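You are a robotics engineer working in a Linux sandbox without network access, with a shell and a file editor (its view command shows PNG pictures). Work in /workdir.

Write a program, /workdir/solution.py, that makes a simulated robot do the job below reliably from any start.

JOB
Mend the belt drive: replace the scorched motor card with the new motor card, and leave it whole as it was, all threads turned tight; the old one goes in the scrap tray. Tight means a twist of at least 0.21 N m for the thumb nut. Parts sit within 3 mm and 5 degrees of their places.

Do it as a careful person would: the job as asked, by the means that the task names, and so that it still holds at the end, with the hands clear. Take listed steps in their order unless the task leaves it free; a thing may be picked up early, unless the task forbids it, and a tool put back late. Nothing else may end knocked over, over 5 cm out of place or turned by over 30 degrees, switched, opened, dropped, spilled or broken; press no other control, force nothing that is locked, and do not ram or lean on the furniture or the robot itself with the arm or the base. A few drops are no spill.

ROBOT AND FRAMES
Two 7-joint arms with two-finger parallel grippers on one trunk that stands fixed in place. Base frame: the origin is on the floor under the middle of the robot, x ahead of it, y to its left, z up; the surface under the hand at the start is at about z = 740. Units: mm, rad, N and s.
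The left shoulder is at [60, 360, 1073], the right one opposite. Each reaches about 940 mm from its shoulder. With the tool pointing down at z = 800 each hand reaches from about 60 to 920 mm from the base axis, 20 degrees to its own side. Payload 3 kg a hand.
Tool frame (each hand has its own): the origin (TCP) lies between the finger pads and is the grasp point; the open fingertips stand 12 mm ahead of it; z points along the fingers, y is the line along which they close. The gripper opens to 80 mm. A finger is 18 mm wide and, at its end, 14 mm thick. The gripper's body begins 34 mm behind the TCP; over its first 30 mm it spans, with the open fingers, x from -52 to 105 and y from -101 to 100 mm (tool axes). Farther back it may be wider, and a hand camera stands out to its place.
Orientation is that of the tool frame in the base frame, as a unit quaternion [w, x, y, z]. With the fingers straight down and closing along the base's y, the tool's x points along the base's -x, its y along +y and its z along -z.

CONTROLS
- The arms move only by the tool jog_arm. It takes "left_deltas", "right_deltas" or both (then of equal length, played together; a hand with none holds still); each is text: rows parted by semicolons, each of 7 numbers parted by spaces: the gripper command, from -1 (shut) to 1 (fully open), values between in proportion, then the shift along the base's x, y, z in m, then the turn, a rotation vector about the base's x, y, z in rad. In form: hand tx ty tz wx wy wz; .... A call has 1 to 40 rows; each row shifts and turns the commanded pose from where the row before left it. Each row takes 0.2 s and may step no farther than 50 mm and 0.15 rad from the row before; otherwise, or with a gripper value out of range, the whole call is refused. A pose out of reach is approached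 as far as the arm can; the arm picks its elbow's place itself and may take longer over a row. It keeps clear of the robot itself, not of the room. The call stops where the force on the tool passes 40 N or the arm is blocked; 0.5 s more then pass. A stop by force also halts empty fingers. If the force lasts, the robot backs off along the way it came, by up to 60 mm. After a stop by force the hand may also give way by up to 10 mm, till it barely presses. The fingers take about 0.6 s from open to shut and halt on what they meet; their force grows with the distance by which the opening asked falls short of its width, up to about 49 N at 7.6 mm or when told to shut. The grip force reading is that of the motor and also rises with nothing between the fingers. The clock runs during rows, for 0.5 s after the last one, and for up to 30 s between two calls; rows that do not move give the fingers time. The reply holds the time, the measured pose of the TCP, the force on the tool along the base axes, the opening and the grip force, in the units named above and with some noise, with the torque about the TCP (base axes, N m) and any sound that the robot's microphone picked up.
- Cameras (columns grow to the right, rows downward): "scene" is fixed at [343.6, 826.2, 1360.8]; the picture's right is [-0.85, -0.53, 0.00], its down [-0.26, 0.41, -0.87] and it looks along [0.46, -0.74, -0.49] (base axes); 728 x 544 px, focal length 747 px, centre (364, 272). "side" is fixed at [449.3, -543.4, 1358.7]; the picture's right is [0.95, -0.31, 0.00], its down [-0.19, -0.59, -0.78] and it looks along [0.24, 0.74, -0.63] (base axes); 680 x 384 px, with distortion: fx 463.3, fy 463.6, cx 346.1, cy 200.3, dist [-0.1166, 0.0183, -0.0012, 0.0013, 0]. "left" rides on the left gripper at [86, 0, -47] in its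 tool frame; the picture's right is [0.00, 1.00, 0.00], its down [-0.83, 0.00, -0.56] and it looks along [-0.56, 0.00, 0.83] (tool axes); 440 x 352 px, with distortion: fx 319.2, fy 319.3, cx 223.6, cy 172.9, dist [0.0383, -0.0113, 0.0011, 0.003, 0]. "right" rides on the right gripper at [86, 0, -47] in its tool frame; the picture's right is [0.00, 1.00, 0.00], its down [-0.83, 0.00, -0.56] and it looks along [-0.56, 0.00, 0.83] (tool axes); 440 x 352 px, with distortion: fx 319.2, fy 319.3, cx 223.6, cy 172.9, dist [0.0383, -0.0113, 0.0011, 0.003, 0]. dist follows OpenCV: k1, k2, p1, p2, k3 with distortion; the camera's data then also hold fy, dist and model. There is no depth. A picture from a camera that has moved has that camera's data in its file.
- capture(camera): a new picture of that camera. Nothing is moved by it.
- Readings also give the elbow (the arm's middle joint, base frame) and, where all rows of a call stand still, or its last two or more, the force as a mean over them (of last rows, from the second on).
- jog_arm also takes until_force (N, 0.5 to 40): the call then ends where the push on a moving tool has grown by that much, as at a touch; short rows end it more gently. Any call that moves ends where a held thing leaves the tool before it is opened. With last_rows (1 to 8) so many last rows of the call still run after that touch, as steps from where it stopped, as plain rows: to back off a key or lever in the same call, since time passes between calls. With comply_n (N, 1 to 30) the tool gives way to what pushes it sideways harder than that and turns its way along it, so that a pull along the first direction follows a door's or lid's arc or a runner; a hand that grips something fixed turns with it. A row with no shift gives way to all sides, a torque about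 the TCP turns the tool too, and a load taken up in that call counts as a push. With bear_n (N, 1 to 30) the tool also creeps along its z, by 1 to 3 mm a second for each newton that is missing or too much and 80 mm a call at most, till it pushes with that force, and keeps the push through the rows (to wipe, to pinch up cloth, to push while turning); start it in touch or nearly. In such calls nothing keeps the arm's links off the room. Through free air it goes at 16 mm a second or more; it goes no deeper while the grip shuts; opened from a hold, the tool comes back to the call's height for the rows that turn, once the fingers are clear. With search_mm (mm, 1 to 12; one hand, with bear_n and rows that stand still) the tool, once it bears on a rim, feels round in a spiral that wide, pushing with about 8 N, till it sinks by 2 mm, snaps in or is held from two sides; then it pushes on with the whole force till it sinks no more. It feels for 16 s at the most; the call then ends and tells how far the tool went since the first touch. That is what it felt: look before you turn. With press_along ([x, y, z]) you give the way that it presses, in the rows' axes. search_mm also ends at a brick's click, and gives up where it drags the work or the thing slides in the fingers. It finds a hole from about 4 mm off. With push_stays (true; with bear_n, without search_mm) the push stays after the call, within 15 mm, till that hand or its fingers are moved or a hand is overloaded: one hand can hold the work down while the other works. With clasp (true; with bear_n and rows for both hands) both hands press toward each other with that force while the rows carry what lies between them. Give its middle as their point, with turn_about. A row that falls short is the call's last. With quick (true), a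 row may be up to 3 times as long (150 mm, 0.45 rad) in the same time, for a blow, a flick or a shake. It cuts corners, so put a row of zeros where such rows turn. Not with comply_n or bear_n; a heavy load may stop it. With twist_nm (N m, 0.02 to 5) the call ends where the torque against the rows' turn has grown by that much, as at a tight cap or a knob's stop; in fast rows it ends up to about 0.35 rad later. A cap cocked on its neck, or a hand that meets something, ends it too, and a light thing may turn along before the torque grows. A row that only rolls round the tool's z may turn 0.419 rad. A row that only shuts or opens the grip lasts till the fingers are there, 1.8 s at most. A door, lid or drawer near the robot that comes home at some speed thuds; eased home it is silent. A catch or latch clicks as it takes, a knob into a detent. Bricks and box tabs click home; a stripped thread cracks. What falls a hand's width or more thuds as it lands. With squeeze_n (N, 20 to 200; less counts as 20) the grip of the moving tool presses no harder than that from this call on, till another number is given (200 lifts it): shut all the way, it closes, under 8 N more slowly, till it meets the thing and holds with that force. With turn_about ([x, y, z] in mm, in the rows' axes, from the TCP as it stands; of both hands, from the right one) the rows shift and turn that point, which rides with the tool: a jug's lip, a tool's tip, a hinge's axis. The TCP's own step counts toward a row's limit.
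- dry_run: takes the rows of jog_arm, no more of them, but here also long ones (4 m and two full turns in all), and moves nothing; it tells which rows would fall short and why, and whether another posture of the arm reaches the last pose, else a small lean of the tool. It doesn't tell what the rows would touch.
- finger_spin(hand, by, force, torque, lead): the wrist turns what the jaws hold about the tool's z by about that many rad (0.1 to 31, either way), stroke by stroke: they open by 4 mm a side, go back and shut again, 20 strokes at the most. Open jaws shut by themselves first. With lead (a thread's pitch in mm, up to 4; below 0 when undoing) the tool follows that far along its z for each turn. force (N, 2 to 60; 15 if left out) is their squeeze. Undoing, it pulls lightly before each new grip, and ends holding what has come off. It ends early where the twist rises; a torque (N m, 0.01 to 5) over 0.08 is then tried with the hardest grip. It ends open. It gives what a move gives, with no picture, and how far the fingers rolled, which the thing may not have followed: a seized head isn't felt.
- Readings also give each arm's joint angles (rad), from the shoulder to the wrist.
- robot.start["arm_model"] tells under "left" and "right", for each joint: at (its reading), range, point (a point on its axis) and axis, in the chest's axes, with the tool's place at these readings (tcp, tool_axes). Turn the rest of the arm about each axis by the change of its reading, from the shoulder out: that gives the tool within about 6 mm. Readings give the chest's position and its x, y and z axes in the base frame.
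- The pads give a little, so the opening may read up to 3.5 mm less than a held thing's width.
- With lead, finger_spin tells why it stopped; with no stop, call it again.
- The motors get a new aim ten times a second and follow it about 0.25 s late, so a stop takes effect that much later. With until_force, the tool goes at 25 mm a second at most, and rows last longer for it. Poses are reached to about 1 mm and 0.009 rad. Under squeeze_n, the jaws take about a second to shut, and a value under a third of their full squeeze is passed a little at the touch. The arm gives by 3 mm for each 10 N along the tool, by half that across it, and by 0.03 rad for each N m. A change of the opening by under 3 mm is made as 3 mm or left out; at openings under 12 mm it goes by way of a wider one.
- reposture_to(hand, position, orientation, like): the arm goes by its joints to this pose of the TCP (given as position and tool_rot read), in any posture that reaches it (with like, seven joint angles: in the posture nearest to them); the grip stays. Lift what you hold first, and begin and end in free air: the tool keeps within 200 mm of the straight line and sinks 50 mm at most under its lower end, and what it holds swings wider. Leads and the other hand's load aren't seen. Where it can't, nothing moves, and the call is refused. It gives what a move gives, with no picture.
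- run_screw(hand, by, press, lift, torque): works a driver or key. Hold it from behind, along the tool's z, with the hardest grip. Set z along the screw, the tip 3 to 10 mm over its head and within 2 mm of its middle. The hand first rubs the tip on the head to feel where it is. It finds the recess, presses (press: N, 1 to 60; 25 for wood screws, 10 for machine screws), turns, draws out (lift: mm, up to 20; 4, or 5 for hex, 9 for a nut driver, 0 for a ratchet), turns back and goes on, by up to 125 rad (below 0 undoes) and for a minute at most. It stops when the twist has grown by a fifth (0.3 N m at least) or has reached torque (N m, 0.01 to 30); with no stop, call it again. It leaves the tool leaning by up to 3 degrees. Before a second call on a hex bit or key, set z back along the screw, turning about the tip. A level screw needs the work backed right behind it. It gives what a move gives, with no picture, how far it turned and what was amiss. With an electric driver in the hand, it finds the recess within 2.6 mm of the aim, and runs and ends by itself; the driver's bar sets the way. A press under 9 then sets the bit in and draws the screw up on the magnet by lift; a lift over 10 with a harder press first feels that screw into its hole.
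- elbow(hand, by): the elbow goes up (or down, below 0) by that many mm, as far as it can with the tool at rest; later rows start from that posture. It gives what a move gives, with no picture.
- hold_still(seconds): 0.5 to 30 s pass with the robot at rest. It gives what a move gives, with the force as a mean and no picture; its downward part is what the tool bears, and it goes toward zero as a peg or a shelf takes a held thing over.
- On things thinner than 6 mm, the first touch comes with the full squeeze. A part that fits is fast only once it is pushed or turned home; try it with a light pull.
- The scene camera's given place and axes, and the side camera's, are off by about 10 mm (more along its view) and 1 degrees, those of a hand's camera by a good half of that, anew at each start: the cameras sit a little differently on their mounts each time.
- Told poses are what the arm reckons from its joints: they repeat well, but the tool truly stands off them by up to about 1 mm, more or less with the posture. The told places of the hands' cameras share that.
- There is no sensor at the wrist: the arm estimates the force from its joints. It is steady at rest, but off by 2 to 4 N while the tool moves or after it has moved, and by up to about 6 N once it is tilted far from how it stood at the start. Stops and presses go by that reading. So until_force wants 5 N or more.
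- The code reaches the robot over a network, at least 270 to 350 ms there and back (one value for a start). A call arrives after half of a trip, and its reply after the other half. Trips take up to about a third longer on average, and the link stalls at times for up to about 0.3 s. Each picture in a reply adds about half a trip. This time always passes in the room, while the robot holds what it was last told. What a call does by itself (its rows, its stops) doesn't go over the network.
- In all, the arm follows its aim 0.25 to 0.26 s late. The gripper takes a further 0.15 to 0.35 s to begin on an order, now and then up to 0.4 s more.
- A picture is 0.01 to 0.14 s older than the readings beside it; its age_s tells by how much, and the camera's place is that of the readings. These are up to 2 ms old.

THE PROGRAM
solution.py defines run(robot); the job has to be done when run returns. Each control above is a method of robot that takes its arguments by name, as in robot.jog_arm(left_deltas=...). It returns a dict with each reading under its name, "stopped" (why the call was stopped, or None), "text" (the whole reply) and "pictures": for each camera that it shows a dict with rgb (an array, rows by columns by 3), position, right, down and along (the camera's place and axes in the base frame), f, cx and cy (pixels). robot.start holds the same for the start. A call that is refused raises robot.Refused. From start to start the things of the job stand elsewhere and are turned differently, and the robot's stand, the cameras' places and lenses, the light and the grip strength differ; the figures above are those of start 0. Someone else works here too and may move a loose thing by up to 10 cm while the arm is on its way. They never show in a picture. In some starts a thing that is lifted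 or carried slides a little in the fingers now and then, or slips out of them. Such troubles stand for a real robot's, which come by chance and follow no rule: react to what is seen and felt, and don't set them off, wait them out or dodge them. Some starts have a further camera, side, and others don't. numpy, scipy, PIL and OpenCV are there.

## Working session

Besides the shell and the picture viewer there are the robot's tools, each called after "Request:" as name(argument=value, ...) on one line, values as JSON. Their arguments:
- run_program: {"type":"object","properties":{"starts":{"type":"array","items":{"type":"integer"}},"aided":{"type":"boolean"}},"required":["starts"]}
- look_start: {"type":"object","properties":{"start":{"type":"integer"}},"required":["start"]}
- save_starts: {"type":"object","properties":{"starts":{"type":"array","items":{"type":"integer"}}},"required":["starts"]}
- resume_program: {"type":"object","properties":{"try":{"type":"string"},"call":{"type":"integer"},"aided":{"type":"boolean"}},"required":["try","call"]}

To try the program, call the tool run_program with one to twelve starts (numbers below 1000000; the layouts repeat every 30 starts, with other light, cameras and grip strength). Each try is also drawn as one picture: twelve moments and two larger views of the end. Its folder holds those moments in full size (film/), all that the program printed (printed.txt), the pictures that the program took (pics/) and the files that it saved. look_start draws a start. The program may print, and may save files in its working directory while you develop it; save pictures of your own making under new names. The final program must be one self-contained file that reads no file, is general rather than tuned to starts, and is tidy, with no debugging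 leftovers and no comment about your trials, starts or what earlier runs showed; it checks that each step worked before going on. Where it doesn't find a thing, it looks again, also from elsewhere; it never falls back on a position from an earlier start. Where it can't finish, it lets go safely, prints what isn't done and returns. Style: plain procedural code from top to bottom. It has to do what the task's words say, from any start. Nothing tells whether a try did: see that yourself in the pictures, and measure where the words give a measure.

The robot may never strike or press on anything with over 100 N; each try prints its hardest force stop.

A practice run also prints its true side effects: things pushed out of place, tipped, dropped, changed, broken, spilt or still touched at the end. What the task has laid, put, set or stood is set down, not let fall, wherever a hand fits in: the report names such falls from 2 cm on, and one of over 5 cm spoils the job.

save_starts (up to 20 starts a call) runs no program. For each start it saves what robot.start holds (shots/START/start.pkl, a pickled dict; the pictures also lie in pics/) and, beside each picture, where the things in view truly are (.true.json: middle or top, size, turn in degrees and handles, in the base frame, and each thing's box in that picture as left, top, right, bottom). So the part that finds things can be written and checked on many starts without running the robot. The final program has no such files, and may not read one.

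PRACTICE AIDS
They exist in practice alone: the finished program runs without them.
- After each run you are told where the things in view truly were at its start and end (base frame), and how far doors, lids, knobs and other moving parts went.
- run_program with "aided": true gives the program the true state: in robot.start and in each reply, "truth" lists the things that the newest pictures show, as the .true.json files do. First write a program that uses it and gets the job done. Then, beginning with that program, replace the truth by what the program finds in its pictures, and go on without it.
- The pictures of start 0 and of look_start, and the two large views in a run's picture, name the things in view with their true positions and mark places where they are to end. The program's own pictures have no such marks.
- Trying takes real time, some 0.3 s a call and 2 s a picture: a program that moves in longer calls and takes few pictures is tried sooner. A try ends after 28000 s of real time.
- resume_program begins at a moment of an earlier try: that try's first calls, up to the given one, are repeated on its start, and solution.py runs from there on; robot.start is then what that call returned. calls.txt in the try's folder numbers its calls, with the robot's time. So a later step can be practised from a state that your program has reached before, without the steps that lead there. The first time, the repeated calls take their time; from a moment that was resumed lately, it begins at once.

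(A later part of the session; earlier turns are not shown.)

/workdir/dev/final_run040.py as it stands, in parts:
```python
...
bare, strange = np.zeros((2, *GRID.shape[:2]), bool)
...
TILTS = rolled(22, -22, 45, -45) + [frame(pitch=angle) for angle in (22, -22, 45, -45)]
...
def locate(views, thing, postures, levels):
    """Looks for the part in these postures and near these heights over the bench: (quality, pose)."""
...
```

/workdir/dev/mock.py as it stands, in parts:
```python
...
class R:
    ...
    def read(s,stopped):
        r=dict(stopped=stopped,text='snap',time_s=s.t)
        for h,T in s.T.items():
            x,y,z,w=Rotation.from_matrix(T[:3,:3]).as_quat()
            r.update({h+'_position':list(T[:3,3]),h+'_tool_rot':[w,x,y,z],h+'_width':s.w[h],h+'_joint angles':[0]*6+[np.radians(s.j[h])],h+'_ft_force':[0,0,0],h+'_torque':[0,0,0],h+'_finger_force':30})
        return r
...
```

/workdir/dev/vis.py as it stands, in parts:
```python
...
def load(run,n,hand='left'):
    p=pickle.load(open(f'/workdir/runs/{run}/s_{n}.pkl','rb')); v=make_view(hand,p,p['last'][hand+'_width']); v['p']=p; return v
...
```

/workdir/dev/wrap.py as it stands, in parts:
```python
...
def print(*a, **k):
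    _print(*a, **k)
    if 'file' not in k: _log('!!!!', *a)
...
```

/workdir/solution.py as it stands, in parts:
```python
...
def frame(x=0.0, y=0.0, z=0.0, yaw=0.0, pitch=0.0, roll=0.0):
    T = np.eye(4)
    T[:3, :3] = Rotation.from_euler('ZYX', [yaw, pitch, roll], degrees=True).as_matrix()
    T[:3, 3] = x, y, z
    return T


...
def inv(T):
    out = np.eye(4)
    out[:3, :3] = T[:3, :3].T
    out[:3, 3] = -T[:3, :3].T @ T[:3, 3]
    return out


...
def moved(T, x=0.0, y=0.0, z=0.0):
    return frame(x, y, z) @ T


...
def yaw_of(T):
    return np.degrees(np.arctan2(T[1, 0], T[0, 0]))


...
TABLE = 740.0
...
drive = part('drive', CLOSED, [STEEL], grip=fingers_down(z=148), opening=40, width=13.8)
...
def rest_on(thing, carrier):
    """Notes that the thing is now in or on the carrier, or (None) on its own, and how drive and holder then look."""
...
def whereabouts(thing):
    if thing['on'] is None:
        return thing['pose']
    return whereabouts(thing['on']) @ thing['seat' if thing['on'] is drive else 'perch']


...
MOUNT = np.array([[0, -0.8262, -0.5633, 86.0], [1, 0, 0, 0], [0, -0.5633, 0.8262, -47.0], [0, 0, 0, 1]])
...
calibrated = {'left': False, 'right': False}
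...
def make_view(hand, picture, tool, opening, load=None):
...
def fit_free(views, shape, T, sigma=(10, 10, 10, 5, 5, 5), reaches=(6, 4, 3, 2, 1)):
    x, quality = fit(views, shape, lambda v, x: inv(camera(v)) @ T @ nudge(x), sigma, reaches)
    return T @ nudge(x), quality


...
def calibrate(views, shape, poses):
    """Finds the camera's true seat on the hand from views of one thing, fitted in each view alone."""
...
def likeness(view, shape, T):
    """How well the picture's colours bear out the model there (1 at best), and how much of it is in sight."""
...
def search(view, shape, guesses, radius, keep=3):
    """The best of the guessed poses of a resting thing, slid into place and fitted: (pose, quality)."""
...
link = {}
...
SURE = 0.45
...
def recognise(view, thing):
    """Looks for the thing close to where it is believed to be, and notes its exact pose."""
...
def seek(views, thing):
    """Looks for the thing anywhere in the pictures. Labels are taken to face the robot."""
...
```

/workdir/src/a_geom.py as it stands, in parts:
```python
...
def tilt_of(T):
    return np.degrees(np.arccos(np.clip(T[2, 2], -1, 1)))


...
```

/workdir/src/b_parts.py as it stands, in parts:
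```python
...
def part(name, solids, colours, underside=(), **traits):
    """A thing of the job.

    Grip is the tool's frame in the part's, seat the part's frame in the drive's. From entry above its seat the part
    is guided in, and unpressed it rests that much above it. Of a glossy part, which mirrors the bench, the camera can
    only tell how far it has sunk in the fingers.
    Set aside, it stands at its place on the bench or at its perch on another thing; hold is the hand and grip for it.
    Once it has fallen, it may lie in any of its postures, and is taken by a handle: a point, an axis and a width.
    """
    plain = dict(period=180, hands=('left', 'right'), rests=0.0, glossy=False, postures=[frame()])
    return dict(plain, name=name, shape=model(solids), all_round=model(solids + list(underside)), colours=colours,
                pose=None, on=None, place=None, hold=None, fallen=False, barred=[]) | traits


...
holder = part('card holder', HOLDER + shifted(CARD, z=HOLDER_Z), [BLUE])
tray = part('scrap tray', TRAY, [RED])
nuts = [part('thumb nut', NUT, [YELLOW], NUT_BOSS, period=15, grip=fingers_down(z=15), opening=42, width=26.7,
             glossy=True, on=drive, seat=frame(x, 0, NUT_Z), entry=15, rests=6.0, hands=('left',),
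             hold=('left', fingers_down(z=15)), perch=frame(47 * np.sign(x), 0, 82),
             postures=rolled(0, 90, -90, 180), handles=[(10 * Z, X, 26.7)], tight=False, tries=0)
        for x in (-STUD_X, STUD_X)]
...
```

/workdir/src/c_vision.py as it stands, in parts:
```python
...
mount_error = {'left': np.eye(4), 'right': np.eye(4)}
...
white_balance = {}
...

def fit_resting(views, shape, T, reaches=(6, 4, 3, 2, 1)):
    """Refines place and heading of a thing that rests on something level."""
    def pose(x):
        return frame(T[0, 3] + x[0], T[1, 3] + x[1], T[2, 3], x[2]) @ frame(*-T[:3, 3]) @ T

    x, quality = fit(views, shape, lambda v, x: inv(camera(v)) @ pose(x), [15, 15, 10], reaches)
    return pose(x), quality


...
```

```bash
cd /workdir && grep -n "def view_from" -A22 src/*.py; grep -n "def calibrate_camera" -A32 src/*.py; grep -n "def look_over" -A18 src/*.py; grep -n "def on_bench" -A10 src/*.py; grep -n "def standing" -A8 src/*.py;  grep -n "def grips" -A8 src/*.py; grep -n "def hand_fits" -A8 src/*.py; grep -n "def camera" -A6 src/*.py; cat dev/s4.py | head -30
```

```text
src/d_motion.py:196:def view_from(hand, T):
src/d_motion.py-197-    travel(hand, T, None if held[hand] else 80)
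src/d_motion.py-198-    return photograph(hand)
src/d_motion.py-199-
src/d_motion.py-200-
src/d_motion.py-201-def viewpoint(hand, point, distance, turn=0.0):
src/d_motion.py-202-    """A tool frame from which the camera looks at the point, leaning outward as far as the reach asks."""
src/d_motion.py-203-    side = bearing(hand, point)
src/d_motion.py-204-    for farther, lean in product((0, 60, 120, 200), range(0, 50, 5)):
src/d_motion.py-205-        T = frame(yaw=side) @ frame(pitch=-lean) @ fingers_down(yaw=turn, pitch=10)
src/d_motion.py-206-        T = moved(T, *(point - apply(T @ MOUNT, [0, 0, distance + farther])))
src/d_motion.py-207-        if spare_reach(hand, T) > 8 and T[2, 3] > clear_height(hand, T) - 30:
src/d_motion.py-208-            return T
src/d_motion.py-209-    raise Setback(f'the {hand} hand cannot look there')
src/d_motion.py-210-
src/d_motion.py-211-
src/f_handle.py:70:def calibrate_camera(hand):
src/f_handle.py-71-    """Finds the camera's true seat on the hand from four or more views of the closed drive, turned and shifted."""
src/f_handle.py-72-    shape, views, poses = drive['shape'], [], []
src/f_handle.py-73-    for turn, aside in ((70, 0), (0, 70), (0, -70), (-70, 0), (-20, 55), (20, -55), (-100, 0)):
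src/f_handle.py-74-        aim = apply(frame(*middle_of(drive), bearing(hand, middle_of(drive))), aside * Y)
src/f_handle.py-75-        view = view_from(hand, viewpoint(hand, aim, 240, turn * SIDE[hand]))
src/f_handle.py-76-        guesses = [search(view, shape, [moved(drive['pose'], z=z)], 30)[0] for z in (-24, -12, 0, 12, 24)]
src/f_handle.py-77-        T, quality = max((fit_free([view], shape, T) for T in guesses), key=lambda fitted: fitted[1])
src/f_handle.py-78-        if quality > 0.7:
src/f_handle.py-79-            views, poses = views + [view], poses + [T]
src/f_handle.py-80-        if len(views) >= 4:
src/f_handle.py-81-            T, quality = calibrate(views, shape, poses)
src/f_handle.py-82-            if quality > 0.8:
src/f_handle.py-83-                drive['pose'], calibrated[hand] = at_height(T, TABLE), True
src/f_handle.py-84-                return
src/f_handle.py-85-            mount_error[hand] = np.eye(4)
src/f_handle.py-86-    find(hand, drive)
src/f_handle.py-87-    raise Setback(f'the {hand} camera could not be calibrated')
src/f_handle.py-88-
src/f_handle.py-89-
src/f_handle.py-90-# ---------------------------------------------------------------- picking and placing
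src/f_handle.py-91-
src/f_handle.py-92-RING = [apply(frame(yaw=angle), X) for angle in (0, 180, 90, 270, 45, 225, 135, 315)]
src/f_handle.py-93-OFFSETS = ([frame()] * 2 + [frame(*1.2 * way) for way in RING] + [frame(yaw=1.5), frame(yaw=-1.5)]
src/f_handle.py-94-           + [frame(*2.4 * way) for way in RING])
src/f_handle.py-95-
src/f_handle.py-96-
src/f_handle.py-97-def hover(hand, T):
src/f_handle.py-98-    return at_height(T, max(T[2, 3] + 90, clear_height(hand, T) if T[2, 3] > TABLE + 60 else 0))
src/f_handle.py-99-
src/f_handle.py-100-
src/f_handle.py-101-def descend(hand, thing, goal, opening):
src/f_handle.py-102-    """From above, brings the open fingers round the thing."""
src/f_handle.py:66:def look_over(hand, thing, distance=270):
src/f_handle.py-67-    return inspect(hand, thing, lambda: viewpoint(hand, middle_of(thing), distance))
src/f_handle.py-68-
src/f_handle.py-69-
src/f_handle.py-70-def calibrate_camera(hand):
src/f_handle.py-71-    """Finds the camera's true seat on the hand from four or more views of the closed drive, turned and shifted."""
src/f_handle.py-72-    shape, views, poses = drive['shape'], [], []
src/f_handle.py-73-    for turn, aside in ((70, 0), (0, 70), (0, -70), (-70, 0), (-20, 55), (20, -55), (-100, 0)):
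src/f_handle.py-74-        aim = apply(frame(*middle_of(drive), bearing(hand, middle_of(drive))), aside * Y)
src/f_handle.py-75-        view = view_from(hand, viewpoint(hand, aim, 240, turn * SIDE[hand]))
src/f_handle.py-76-        guesses = [search(view, shape, [moved(drive['pose'], z=z)], 30)[0] for z in (-24, -12, 0, 12, 24)]
src/f_handle.py-77-        T, quality = max((fit_free([view], shape, T) for T in guesses), key=lambda fitted: fitted[1])
src/f_handle.py-78-        if quality > 0.7:
src/f_handle.py-79-            views, poses = views + [view], poses + [T]
src/f_handle.py-80-        if len(views) >= 4:
src/f_handle.py-81-            T, quality = calibrate(views, shape, poses)
src/f_handle.py-82-            if quality > 0.8:
src/f_handle.py-83-                drive['pose'], calibrated[hand] = at_height(T, TABLE), True
src/f_handle.py-84-                return
src/e_plan.py:82:def on_bench(but=None):
src/e_plan.py-83-    return [t for t in THINGS if t['on'] is None and t is not but and t is not old_card]
src/e_plan.py-84-
src/e_plan.py-85-
src/e_plan.py-86-def standing(*things):
src/e_plan.py-87-    return [(t['shape']['solids'], t['pose']) for t in things]
src/e_plan.py-88-
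src/e_plan.py-89-
src/e_plan.py-90-def grips(thing):
src/e_plan.py-91-    return [thing['grip'], frame(yaw=180) @ thing['grip']]
src/e_plan.py-92-
src/e_plan.py:86:def standing(*things):
src/e_plan.py-87-    return [(t['shape']['solids'], t['pose']) for t in things]
src/e_plan.py-88-
src/e_plan.py-89-
src/e_plan.py-90-def grips(thing):
src/e_plan.py-91-    return [thing['grip'], frame(yaw=180) @ thing['grip']]
src/e_plan.py-92-
src/e_plan.py-93-
src/e_plan.py-94-def between(A, B, t):
src/e_plan.py:90:def grips(thing):
src/e_plan.py-91-    return [thing['grip'], frame(yaw=180) @ thing['grip']]
src/e_plan.py-92-
src/e_plan.py-93-
src/e_plan.py-94-def between(A, B, t):
src/e_plan.py-95-    return frame(*(1 - t) * A[:3, 3] + t * B[:3, 3], yaw_of(A) + t * wrap(yaw_of(B) - yaw_of(A)))
src/e_plan.py-96-
src/e_plan.py-97-
src/e_plan.py-98-def plan_carry(start, end, others):
src/e_plan.py:72:def hand_fits(hand, T, heights, spare=4.0):
src/e_plan.py-73-    """Whether the arm reaches T with the hand, the wrist and the forearm clear of everything."""
src/e_plan.py-74-    if spare_reach(hand, T) <= spare or not hand_clear(T, heights):
src/e_plan.py-75-        return False
src/e_plan.py-76-    behind = T[:3, 3] - 207 * T[:3, 2]
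src/e_plan.py-77-    hinge = unit(np.cross(T[:3, 2], shoulder(hand) - behind))
src/e_plan.py-78-    wrist = behind + 88 * np.cross(hinge, T[:3, 2])
src/e_plan.py-79-    return above(wrist - 56 * Z + FOREARM @ [unit(shoulder(hand) - wrist), hinge], heights)
src/e_plan.py-80-
src/c_vision.py:36:def camera(view):
src/c_vision.py-37-    return view['told'] @ mount_error[view['hand']]
src/c_vision.py-38-
src/c_vision.py-39-
src/c_vision.py-40-def pixels(view, points):
src/c_vision.py-41-    """Where points, given in the camera's frame, show in the picture."""
src/c_vision.py-42-    xy = np.clip(points[..., :2] / np.maximum(points[..., 2:], 1.0), -1.6, 1.6)
exec(open('/workdir/dev/s3.py').read())
def poly(im,solids,T,col):
    for s in solids:
        p=apply(T,s['corners']); q=(p[:,:2]-GRID[0,0,:2])/CELL*2
        cv2.polylines(im,[cv2.convexHull(np.round(q[:,::-1]).astype('i4'))],True,col,1)
def plan_all(s):
    t0=time.time()
    try: W=plan_work_spot()
    except Setback as e: print(s,e); W=None
    h=relief(standing(holder,tray)); im=np.stack([h*.9,bare*90+h*0,h*.9],-1).astype('u1'); im=cv2.resize(im,None,fx=2,fy=2,interpolation=cv2.INTER_NEAREST)
    poly(im,BASE,drive['pose'],(100,100,255))
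    if W is not None:
        t1=time.time()-t0
        F=plan_fetch(grown(relief([(CLOSED,W)]+standing(tray)),12)); pinch=None if F is holder["pose"] else pinch_on_tab()
        lh,_,L,slant=plan_scrapping(W)
        sp32=plan_parking(W,F,L,[32]); sp=sp32 or plan_parking(W,F,L,[16,10])
        print(s,'W',W[:2,3],round(yaw_of(W)),'via',len(plan_carry(drive['pose'],W,standing(holder,tray)))-1,'drag %.0f'%gap(F,holder['pose'])[0],None if pinch is None else '%.0f'%np.linalg.norm(attitude('left',pinch)[0]),'slant',slant,lh,bool(sp32),''.join(p[0][0] for p in sp or []),'%.1fs'%t1)
        poly(im,BASE,W,(255,255,255)); poly(im,HOLDER[:1],F,(0,255,255)); poly(im,HAND[:2],L,(255,128,0))
        if pinch is not None: poly(im,HAND[:2],F@pinch,(0,128,255))
        for t,(hh,g,T) in zip(PARKING_ORDER,sp or []): poly(im,t['shape']['solids'][:1],T,(255,255,0) if hh=='left' else (255,0,0))
    im=np.ascontiguousarray(im[::-1,::-1][60:350,40:740]); cv2.putText(im,str(s),(5,20),0,.7,(255,255,255),2)
    return im
if sys.argv[0].endswith('s4.py'):
  ims=[]
  for s in (31,32,33,34,35,37,38,41,42,51,52,59):
    run=f'013_start{s}'; bare[:]=0; strange[:]=0
    V=[lp(run,n) for n in (1,2,3,4)]
    drive['pose']=seek(V,Mc,[STEEL],840,9000)[0]; holder['pose']=seek(V,Mh,[BLUE],780,1500)[0]; tray['pose']=seek(V,Mt,[RED],752,6000)[0]
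    for v in V: chart(v,[drive,holder,tray])
    ims.append(plan_all(s))
```

```bash
cd /workdir && cat > /tmp/t6.py <<'EOF'
import json,sys,glob,time
exec(open('/workdir/solution.py').read())
from PIL import Image
def lv(run,n):
    f=glob.glob(f'/workdir/runs/{run}/pics/{n:03d}_*.png')[0]; hand=f.split('_')[-1][:-4]
    p=json.load(open(f[:-4]+'.json')); p['rgb']=np.array(Image.open(f).convert('RGB'))
    p={k:(np.array(v) if isinstance(v,list) else v) for k,v in p.items()}
    v=make_view(hand,p,None,80); v['tool']=v['told']@inv(MOUNT); return v
run='040_start129'
import pickle
link['reading']=None
lv(run,7)
drive['pose']=frame(702,152,TABLE,-103)
views=[];poses=[]
for n in (15,17,20,22,25):
    view=lv(run,n)
    guesses=[search(view,drive['shape'],[moved(drive['pose'],z=z)],30)[0] for z in (-24,-12,0,12,24)]
    T,q=max((fit_free([view],drive['shape'],T) for T in guesses),key=lambda f:f[1]); print(n,round(q,2))
    if q>.7 and len(views)<4: views.append(view);poses.append(T)
T,q=calibrate(views,drive['shape'],poses); print('cal',q,T[:3,3]); calibrated['left']=True
pickle.dump((mount_error,white_balance),open('/tmp/cal129.pkl','wb'))
for n in nuts: rest_on(n,cover)
seek([lv(run,415)],drive); print('drive',drive['pose'][:3,3],yaw_of(drive['pose']))
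recognise(lv(run,415),drive); print('drive',drive['pose'][:3,3],yaw_of(drive['pose']))
pickle.dump(drive['pose'],open('/tmp/d129.pkl','wb'))
D=drive['pose']
for n,nut in enumerate(nuts):
    W=whereabouts(nut)
    for pic in (417,428):
        v=lv(run,pic); T,q=search(v,nut['shape'],[W],10); print('nut',n,pic,round(q,2),(inv(D)@T)[:3,3].round(1),'like',likeness(v,nut['shape'],T))
print(SURE)
EOF
timeout 200 python /tmp/t6.py
```

```text
15 0.95
17 0.99
20 0.99
22 0.94
25 0.96
cal 0.9554213402358355 [702.64424205 151.6804938  740.00226516]
drive [624.67921909  59.83909006 740.        ] -90.05347870891093
drive [624.67748397  59.83819604 740.        ] -90.05313104555712
nut 0 417 0.43 [-47.2   1.7 130. ] like (np.float32(0.21873707), 1.0)
nut 0 428 0.45 [-47.3   1.4 130. ] like (np.float32(0.20974186), 1.0)
nut 1 417 0.67 [ 45.7   0.4 130. ] like (np.float32(0.5330819), 1.0)
nut 1 428 0.44 [4.53e+01 1.00e-01 1.30e+02] like (np.float32(0.21915112), 1.0)
0.45
```

```bash
cd /workdir && cat > /tmp/t7.py <<'EOF'
src=open('/tmp/t6.py').read()
exec(src[:src.index("lv(run,7)")])
me,wb=pickle.load(open('/tmp/cal129.pkl','rb')); mount_error.update(me); white_balance.update(wb); calibrated['left']=True
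for n in nuts: rest_on(n,cover)
D=drive['pose']=pickle.load(open('/tmp/d129.pkl','rb'))
holder['pose']=frame(823,434,TABLE,-59); tray['pose']=frame(775,-97,TABLE,-112); bare[:]=1
k=int(sys.argv[1]); nut=nuts[k]; nut['pose']=whereabouts(nut); rest_on(nut,None)
V=[lv(run,p) for p in eval(sys.argv[2])]
t0=time.time()
q,T=locate(V,nut,nut['postures'],(0,60,120)); print(k,'locate',round(q,2),(inv(D)@T)[:3,3].round(1),'tilt',round(tilt_of(T),1),time.time()-t0)
if q<.7:
    q2,T2=locate(V,nut,TILTS,(0,60,120)); print(k,'tilts',round(q2,2),(inv(D)@T2)[:3,3].round(1),'tilt',round(tilt_of(T2),1))
W=nut['pose']
print(k,'fit_resting',[(np.round((inv(D)@a)[:3,3],1),round(b,2)) for a,b in [fit_resting(V,nut['shape'],W,(3,2,1.5,1))]], [round(float(likeness(v,nut['shape'],W)[0]),2) for v in V])
EOF
(timeout 100 python /tmp/t7.py 0 "(419,421,423)" & timeout 100 python /tmp/t7.py 1 "(430,432,434)" & wait); grep -n "def fit_resting" -A16 src/c_vision.py; grep -n "^def search" -A22 src/c_vision.py; grep -n "LIKENESS" -B1 -A6 src/a_geom.py src/b_parts.py src/c_vision.py | head -50; grep -n "^def reach_for" -A22 src/f_handle.py; grep -n "^def inspect" -A22 src/f_handle.py
```

```text
1 locate 0.59 [ 45.6   0.8 128. ] tilt 1.5 8.446662425994873
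1 tilts 0.65 [ 52.    0.5 128.6] tilt 20.3
1 fit_resting [(array([ 45.7,   0.5, 130. ]), np.float64(0.84))] [0.22, 0.2, 0.68]
0 locate 0.67 [-45.1   2.3 127.3] tilt 5.9 8.034634828567505
0 tilts 0.64 [-47.3   2.1 128.2] tilt 1.0
0 fit_resting [(array([-47.2,   1.7, 130. ]), np.float64(0.82))] [0.19, 0.16, 0.62]
177:def fit_resting(views, shape, T, reaches=(6, 4, 3, 2, 1)):
178-    """Refines place and heading of a thing that rests on something level."""
179-    def pose(x):
180-        return frame(T[0, 3] + x[0], T[1, 3] + x[1], T[2, 3], x[2]) @ frame(*-T[:3, 3]) @ T
181-
182-    x, quality = fit(views, shape, lambda v, x: inv(camera(v)) @ pose(x), [15, 15, 10], reaches)
183-    return pose(x), quality
184-
185-
186-def fit_free(views, shape, T, sigma=(10, 10, 10, 5, 5, 5), reaches=(6, 4, 3, 2, 1)):
187-    x, quality = fit(views, shape, lambda v, x: inv(camera(v)) @ T @ nudge(x), sigma, reaches)
188-    return T @ nudge(x), quality
189-
190-
191-def match_card_ends(view, to_camera):
192-    """Matches the foot's corner and the tab's shoulder of a card that is seen edge-on, or gives None."""
193-    points = np.array([[68.5, 0, 2], [16, 0, 57.4]]) * [np.sign(inv(to_camera)[0, 3]), 1, 1]
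297:def search(view, shape, guesses, radius, keep=3):
298-    """The best of the guessed poses of a resting thing, slid into place and fitted: (pose, quality)."""
299-    size = np.ptp(shape['corners'], axis=0).max()
300-    tried = []
301-    for T in guesses:
302-        distance = np.linalg.norm(T[:3, 3] - camera(view)[:3, 3])
303-        scale = min(1.0, 90 * distance / (size * view['focal'][0]))
304-        tried.append((*slide_model(view, shape, T, radius, scale), scale))
305-    best = None, -1.0
306-    for _, T, scale in sorted(tried, key=lambda t: -t[0])[:keep]:
307-        T = slide_model(view, shape, T, radius / 2, scale)[1]
308-        T, quality = fit_resting([view], shape, T)
309-        alike, share = likeness(view, shape, T)
310-        quality = np.sqrt(quality * max(alike, 0)) * min(1.0, share / 0.3)
311-        if quality > best[1]:
312-            best = T, quality
313-    return best
314-
315-
316-def blobs(view, wanted, z, least_area, most_area=np.inf):
317-    """Middles (at height z) of the patches of the wanted colours whose area (mm2) lies in these bounds."""
318-    mask = (np.isin(view['colours'], wanted) & ~finger_mask(view)).astype(np.uint8)
319-    mask = cv2.morphologyEx(mask, cv2.MORPH_CLOSE, np.ones((5, 5), np.uint8))
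src/c_vision.py-245-
src/c_vision.py:246:LIKENESS = np.array([  # rows: the colour expected; columns: the colour seen
src/c_vision.py-247-    [0, 0, 0, 0, 0, 0, 0, 0],
src/c_vision.py-248-    [0, 1, 0, 0, 0, .3, 0, 0],
src/c_vision.py-249-    [0, -1, 1, .4, -1, .1, -.5, -1],
src/c_vision.py-250-    [0, -1, .5, 1, -.5, .2, -.3, -1],
src/c_vision.py-251-    [0, -.4, -1, -1, 1, 0, .3, 0],
src/c_vision.py-252-    [0, -.6, -.3, -.3, -1, 1, 0, -1],
--
src/c_vision.py-266-    share = (seen & ~finger_mask(view)).sum() / max(cv2.contourArea(outline), 1)
src/c_vision.py:267:    return LIKENESS[canvas[inside], view['colours'][inside]].mean(), min(share, 1.0)
src/c_vision.py-268-
src/c_vision.py-269-
src/c_vision.py-270-def slide_model(view, shape, T, radius, scale):
src/c_vision.py-271-    """Slides the model's picture by up to radius (mm); returns the best score and the pose that goes with it."""
src/c_vision.py-272-    to_camera = inv(camera(view)) @ T
src/c_vision.py-273-    canvas = render(view, shape, to_camera, scale)
--
src/c_vision.py-286-    areas = np.array([(canvas == c).sum() for c in shown])
src/c_vision.py:287:    score = 0.4 * cv2.matchTemplate(LIKENESS[GREEN][colours], (rim / max(rim.sum(), 1)).astype(np.float32),
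src/c_vision.py-288-                                    cv2.TM_CCORR)
src/c_vision.py-289-    for c, weight in zip(shown, np.sqrt(areas) / np.sqrt(areas).sum() / areas):
src/c_vision.py:290:        score += weight * cv2.matchTemplate(LIKENESS[c][colours], (canvas == c).astype(np.float32), cv2.TM_CCORR)
src/c_vision.py-291-    row, column = np.unravel_index(score.argmax(), score.shape)
src/c_vision.py-292-    middle = apply(T, middle)
src/c_vision.py-293-    there = on_plane(view, pixels(view, seen) + (np.array([column, row]) - pad) / scale, middle[2])[0]
src/c_vision.py-294-    return score.max(), moved(T, *(there - middle))
src/c_vision.py-295-
src/c_vision.py-296-
112:def reach_for(hand, thing, grip):
113-    """Measures the thing from close above and brings the open fingers round it. Returns its pose."""
114-    if thing['on'] or thing is drive:
115-        view = inspect(hand, thing['on'] or thing, lambda: hover(hand, whereabouts(thing) @ grip))
116-    else:
117-        view = view_from(hand, hover(hand, thing['pose'] @ grip))
118-        if not recognise(view, thing):
119-            raise Setback(f"the {thing['name']} is no longer in its place")
120-    T = whereabouts(thing)
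121-    if thing['on']:
122-        closer, quality = fit_resting([view], thing['shape'], T, (2, 1.5, 1))
123-        T = frame(*closer[:3, 3], yaw_of(T)) if quality > 0.6 and gap(T, closer)[0] < 3 else T
124-    descend(hand, thing, T @ grip, thing['opening'])
125-    return T
126-
127-
128-def grasp(hand, thing, grip, T, width):
129-    """Shuts the fingers on the thing that stands at T."""
130-    opening = jaws[hand]
131-    if abs(set_jaws(hand, 0, squeeze_n=200) - width) > 3:
132-        set_jaws(hand, opening)
133-        raise Setback(f"the fingers missed the {thing['name']}")
134-    off = inv(pose_of(hand)) @ T @ grip
54:def inspect(hand, thing, station):
55-    """Measures the thing from the tool frame that station() gives, following it if it has moved."""
56-    for _ in range(4):
57-        before = thing['pose']
58-        view = view_from(hand, station())
59-        if not recognise(view, thing):
60-            find(hand, thing)
61-        elif gap(before, thing['pose'])[0] < 14:
62-            return view
63-    raise Setback(f"the {thing['name']} cannot be made out")
64-
65-
66-def look_over(hand, thing, distance=270):
67-    return inspect(hand, thing, lambda: viewpoint(hand, middle_of(thing), distance))
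68-
69-
70-def calibrate_camera(hand):
71-    """Finds the camera's true seat on the hand from four or more views of the closed drive, turned and shifted."""
72-    shape, views, poses = drive['shape'], [], []
73-    for turn, aside in ((70, 0), (0, 70), (0, -70), (-70, 0), (-20, 55), (20, -55), (-100, 0)):
74-        aim = apply(frame(*middle_of(drive), bearing(hand, middle_of(drive))), aside * Y)
75-        view = view_from(hand, viewpoint(hand, aim, 240, turn * SIDE[hand]))
76-        guesses = [search(view, shape, [moved(drive['pose'], z=z)], 30)[0] for z in (-24, -12, 0, 12, 24)]
```

```bash
cd /workdir && nproc && for s in 120 121 122 123 124 125 126 127 128 129 130 131; do d=runs/040_start$s; echo $s $(stat -c %y $d/pics/000_left.png | cut -c12-19) $(stat -c %y $d/pics/$(ls $d/pics | tail -1) | cut -c12-19) $(stat -c %y $d/film.png | cut -c12-19); done; for r in 033 034 035 037; do for d in runs/${r}_*; do echo $d $(stat -c %y $d/solution.py | cut -c12-19) $(stat -c %y $d/film.png | cut -c12-19) $(wc -l < $d/calls.txt); done; done | head -20; ls runs | cut -c1-3 | uniq -c | tail -30
```

```text
2
120 00:00:00 00:00:00 00:00:00
121 00:00:00 00:00:00 00:00:00
122 00:00:00 00:00:00 00:00:00
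123 00:00:00 00:00:00 00:00:00
124 00:00:00 00:00:00 00:00:00
125 00:00:00 00:00:00 00:00:00
126 00:00:00 00:00:00 00:00:00
127 00:00:00 00:00:00 00:00:00
128 00:00:00 00:00:00 00:00:00
129 00:00:00 00:00:00 00:00:00
130 00:00:00 00:00:00 00:00:00
131 00:00:00 00:00:00 00:00:00
runs/033_start93 02:40:04 00:00:00 429
runs/034_start93 03:16:23 00:00:00 350
runs/035_start93 03:53:13 00:00:00 427
runs/037_start100 05:13:51 00:00:00 283
      1 011
      1 012
     12 013
      6 014
      1 015
      6 016
      8 017
      1 018
      1 019
      1 020
     12 021
     10 022
      1 023
      1 024
      1 025
      1 026
      9 027
     12 028
      5 029
     12 030
      1 031
     12 032
      1 033
      1 034
      1 035
     12 036
      1 037
     12 038
     12 039
     12 040
```

```bash
cd /workdir && cat > /tmp/t8.py <<'EOF'
src=open('/tmp/t6.py').read()
exec(src[:src.index("lv(run,7)")])
me,wb=pickle.load(open('/tmp/cal129.pkl','rb')); mount_error.update(me); white_balance.update(wb); calibrated['left']=True
for n in nuts: rest_on(n,cover)
D=drive['pose']=pickle.load(open('/tmp/d129.pkl','rb'))
for k,pics in ((0,(417,419,421,423,413,503)),(1,(428,430,432,434,413))):
    nut=nuts[k]; W=whereabouts(nut)
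    for p in pics:
        v=lv(run,p); T,q=search(v,nut['shape'],[W],10); nut['pose']=W; ok=recognise(v,nut)
        print(k,p,round(q,2),ok,(inv(D)@nut['pose'])[:3,3].round(1))
EOF
timeout 100 python /tmp/t8.py
```

```text
0 417 0.43 False [-47.   0. 130.]
0 419 0.45 True [-47.2   1.3 130. ]
0 421 0.44 False [-47.   0. 130.]
0 423 0.78 True [-47.9   2.1 130. ]
0 413 0.83 True [-47.3   1.6 130. ]
0 503 0.65 True [-47.2   1.7 130. ]
1 428 0.44 False [ 47.  -0. 130.]
1 430 0.42 False [ 47.  -0. 130.]
1 432 0.47 True [ 46.4   0.5 130. ]
1 434 0.76 True [ 45.   1. 130.]
1 413 0.51 True [ 45.4   0.3 130. ]
```

```bash
cd /workdir && for d in runs/03[13457]_* runs/040_* runs/029_*; do echo $d sol $(stat -c %z $d/solution.py | cut -c12-19) film $(stat -c %z $d/film.png | cut -c12-19) calls $(wc -l < $d/calls.txt); done; ls -l --time-style=full-iso dev/*.py dev/src_bak*/h_job.py | awk '{print substr($7,1,8),$9}' | sort | tail -32
```

```text
runs/031_start75 sol 00:29:41 film 01:05:19 calls 418
runs/033_start93 sol 02:40:04 film 03:13:08 calls 429
runs/034_start93 sol 03:16:23 film 03:21:22 calls 350
runs/035_start93 sol 03:53:13 film 04:06:15 calls 427
runs/037_start100 sol 05:13:51 film 05:35:53 calls 283
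runs/040_start120 sol 07:37:54 film 08:26:23 calls 531
runs/040_start121 sol 07:38:35 film 08:22:01 calls 485
runs/040_start122 sol 07:36:53 film 08:24:16 calls 491
runs/040_start123 sol 07:37:51 film 08:23:56 calls 514
runs/040_start124 sol 07:38:32 film 08:22:32 calls 514
runs/040_start125 sol 07:38:36 film 08:28:11 calls 574
runs/040_start126 sol 07:38:34 film 08:23:11 calls 473
runs/040_start127 sol 07:37:45 film 08:25:03 calls 517
runs/040_start128 sol 07:37:00 film 08:30:04 calls 553
runs/040_start129 sol 07:37:52 film 08:35:02 calls 591
runs/040_start130 sol 07:37:00 film 08:25:24 calls 512
runs/040_start131 sol 07:37:00 film 08:27:53 calls 554
runs/029_start57 sol 22:35:17 film 22:37:48 calls 33
runs/029_start62 sol 22:34:37 film 22:37:11 calls 33
runs/029_start68 sol 22:34:37 film 22:37:20 calls 33
runs/029_start69 sol 22:34:38 film 22:37:08 calls 33
runs/029_start71 sol 22:34:37 film 22:37:19 calls 33
12:44:16 dev/s4.py
13:20:51 dev/slides.py
13:22:01 dev/s9.py
14:30:06 dev/e9.py
14:50:51 dev/mv.py
14:59:15 dev/e10.py
15:11:51 dev/vis.py
15:18:21 dev/t1.py
15:19:33 dev/t2.py
15:20:10 dev/t3.py
15:34:36 dev/t4.py
15:42:28 dev/src_bak4/h_job.py
16:35:16 dev/u1.py
16:35:38 dev/u2.py
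16:36:04 dev/u3.py
16:36:45 dev/u4.py
16:37:17 dev/u5.py
16:39:04 dev/u6.py
16:41:49 dev/mock_extra.py
16:42:02 dev/t5.py
16:44:07 dev/t6.py
16:45:26 dev/t7.py
16:49:39 dev/src_bak5/h_job.py
18:24:11 dev/e11.py
18:56:25 dev/src_bak6/h_job.py
19:03:33 dev/e12.py
19:11:09 dev/t8.py
19:19:56 dev/e13.py
19:32:39 dev/src_bak7/h_job.py
19:33:01 dev/mock.py
21:10:33 dev/t10.py
22:32:20 dev/e14.py
```

```bash
cd /workdir && cat > /tmp/v4.py <<'EOF'
import cv2,numpy as np,glob,sys
for s in (125,130):
    fs=[f for f in sorted(glob.glob(f'/workdir/runs/040_start{s}/pics/*.png')) if 140<int(f.split('/')[-1][:3])][:96]
    ims=[]
    for f in fs:
        im=cv2.resize(cv2.imread(f),(160,128),interpolation=cv2.INTER_AREA); cv2.putText(im,f.split('/')[-1][:5],(2,14),0,.45,(0,0,255),1); ims.append(im)
    ims+=[ims[0]*0]*(96-len(ims))
    cv2.imwrite(f'/workdir/v/c{s}.png',np.vstack([np.hstack(ims[i:i+12]) for i in range(0,96,12)]))
EOF
python /tmp/v4.py; for s in 120 131; do cmp solution.py runs/040_start$s/solution.py && echo identical; done; grep -n -i "start [0-9]\|trial\|debug\|TODO\|run 0" solution.py; head -22 solution.py; grep -n "print(" solution.py
```

```text
identical
identical
"""Replaces the belt drive's scorched motor card with the new one and closes the drive again.

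Things are found by fitting solid models to the hand cameras' pictures. The drive is carried within easy reach,
opened, given its new card, closed and carried back. Each step checks its outcome and is tried again after a setback.
The steps are listed in run(), at the end of the file.
"""
from contextlib import suppress
from itertools import islice, product

import cv2
import numpy as np
from scipy.spatial.transform import Rotation

# ---------------------------------------------------------------- frames (4 x 4, mm, degrees)


def frame(x=0.0, y=0.0, z=0.0, yaw=0.0, pitch=0.0, roll=0.0):
    T = np.eye(4)
    T[:3, :3] = Rotation.from_euler('ZYX', [yaw, pitch, roll], degrees=True).as_matrix()
    T[:3, 3] = x, y, z
    return T

870:        bare[grown(footprint(t['shape']['solids'], t['pose']), 16) > 0] = True
878:def footprint(solids, T):
892:            heights = np.maximum(heights, footprint([s], T) * (apply(T, s['corners'])[:, 2].max() - TABLE))
940:    blocked = (grown(relief(others), 8) > 0) & ~(grown(footprint(BASE, start) | footprint(BASE, end), 4) > 0)
1083:        return min(distance_to(footprint(BASE, W))[cells(middle_of(thing))], 130)
1351:    support = heights[footprint(shape['solids'], T)].max()
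1518:    own_is_free = own is not None and not room[0][footprint(thing['shape']['solids'], own)].any()
1554:    if tilt_of(T) < 30 or not room[0][footprint(CARD, T)].any():
1617:    outline, own = apply(T, lattice(solids[:1], 6)), footprint(solids, T)
1673:        if may_lie and lowest(shape, T) < TABLE + 2.5 and room[0][footprint(shape['solids'], T)].mean() < 3:
2043:            print(f'Setback: {trouble}.')
2074:        print('Not done: ' + '; '.join(step[0] for step in undone) + '.')
```

View /workdir/v/c125.png

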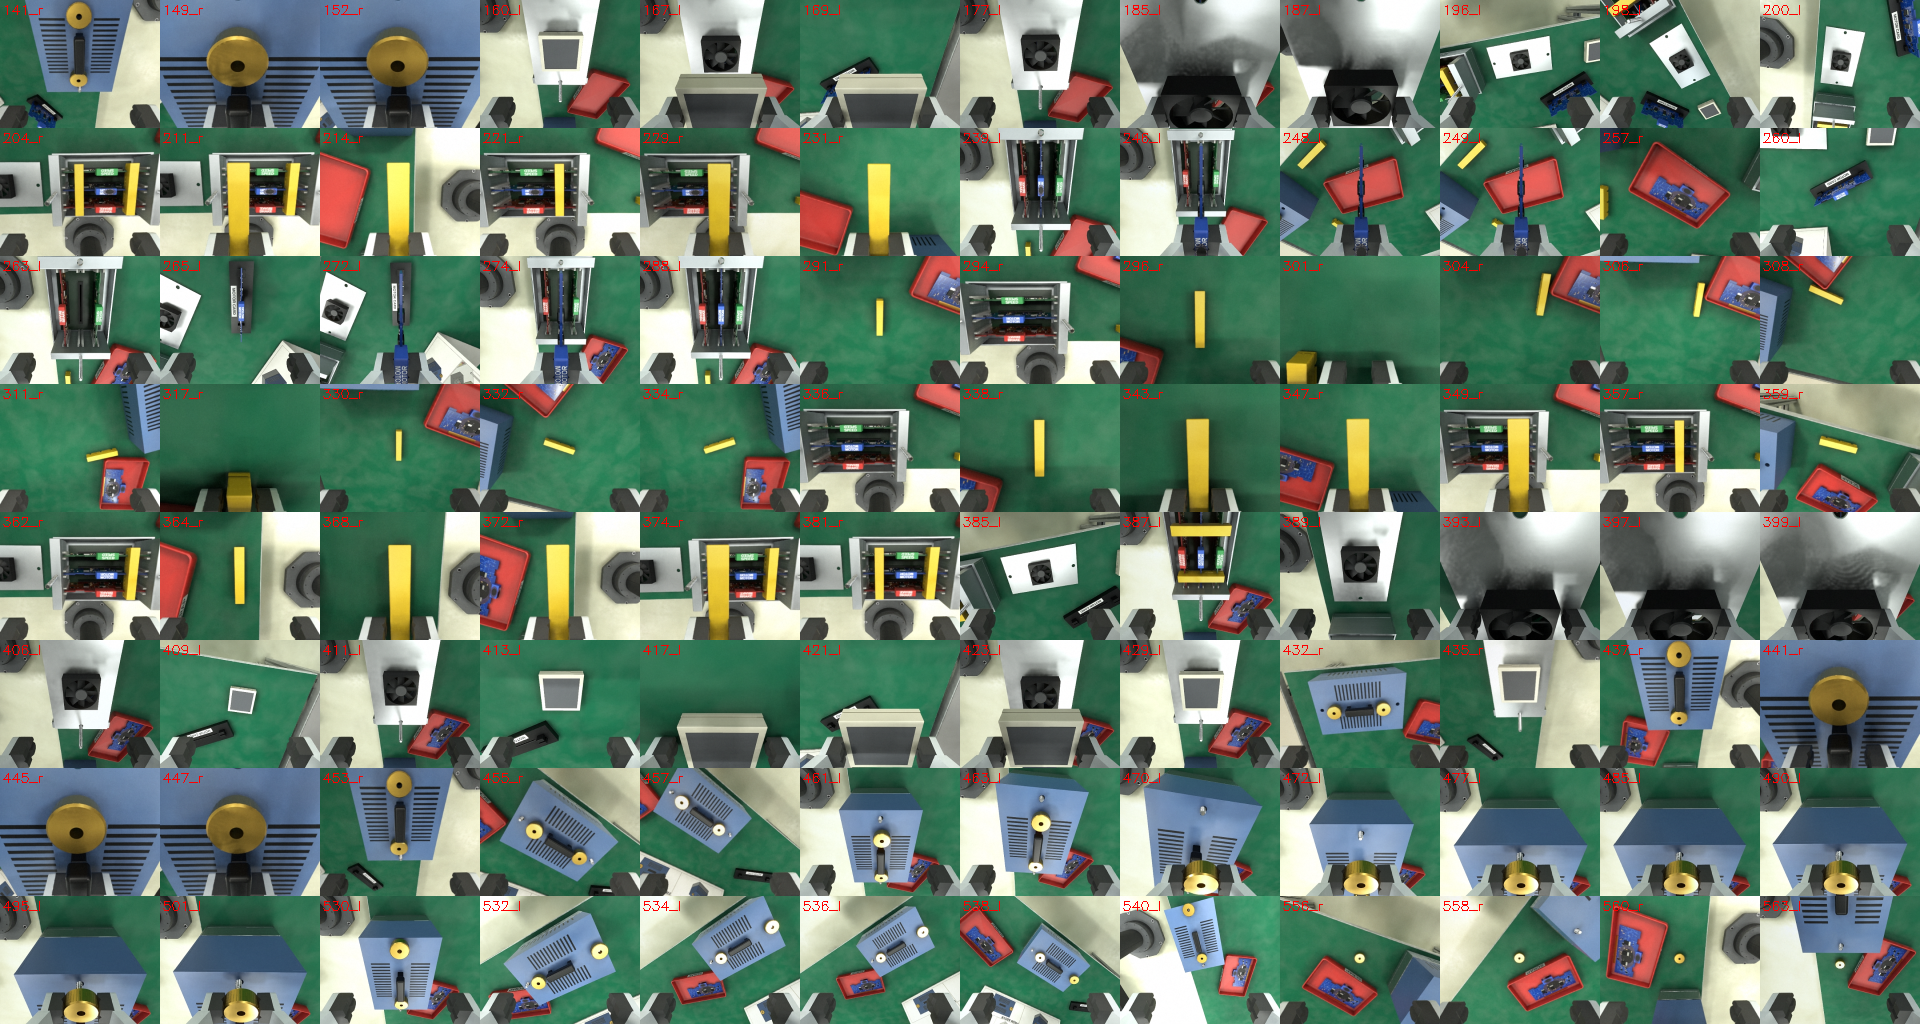

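View /workdir/v/c130.png

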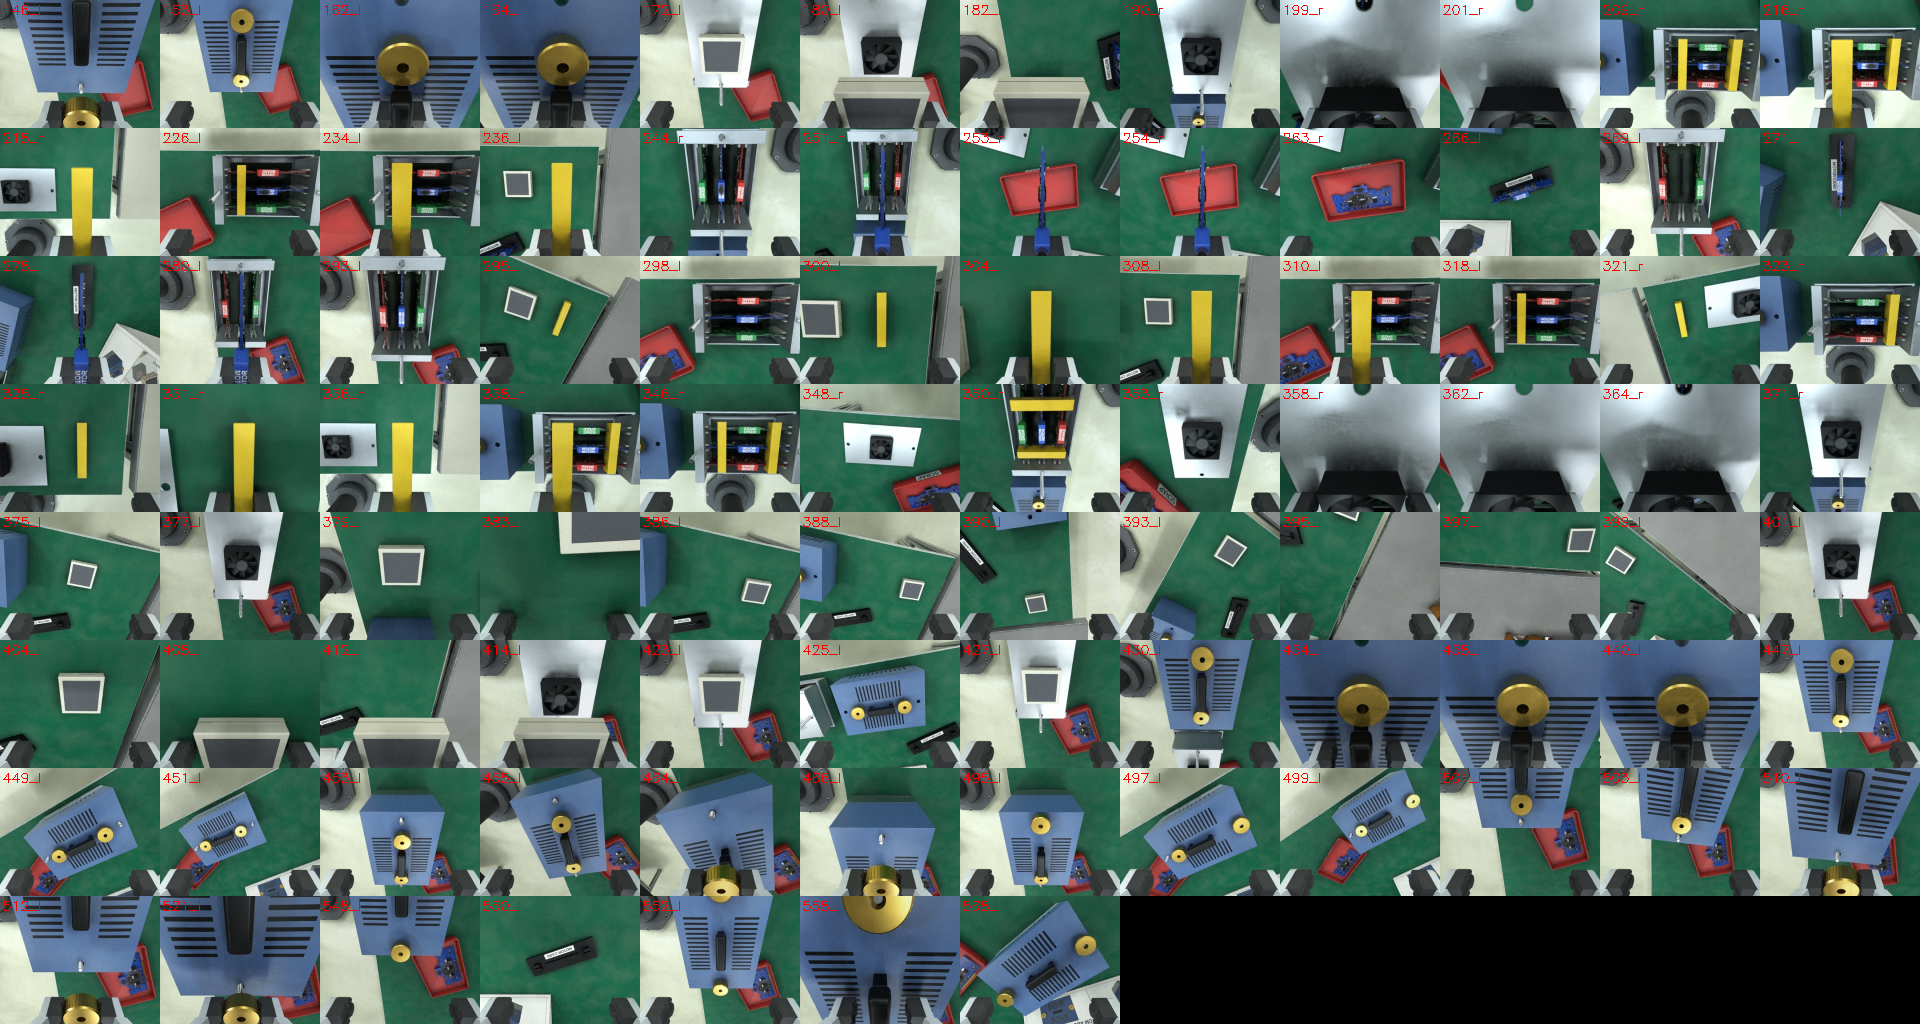

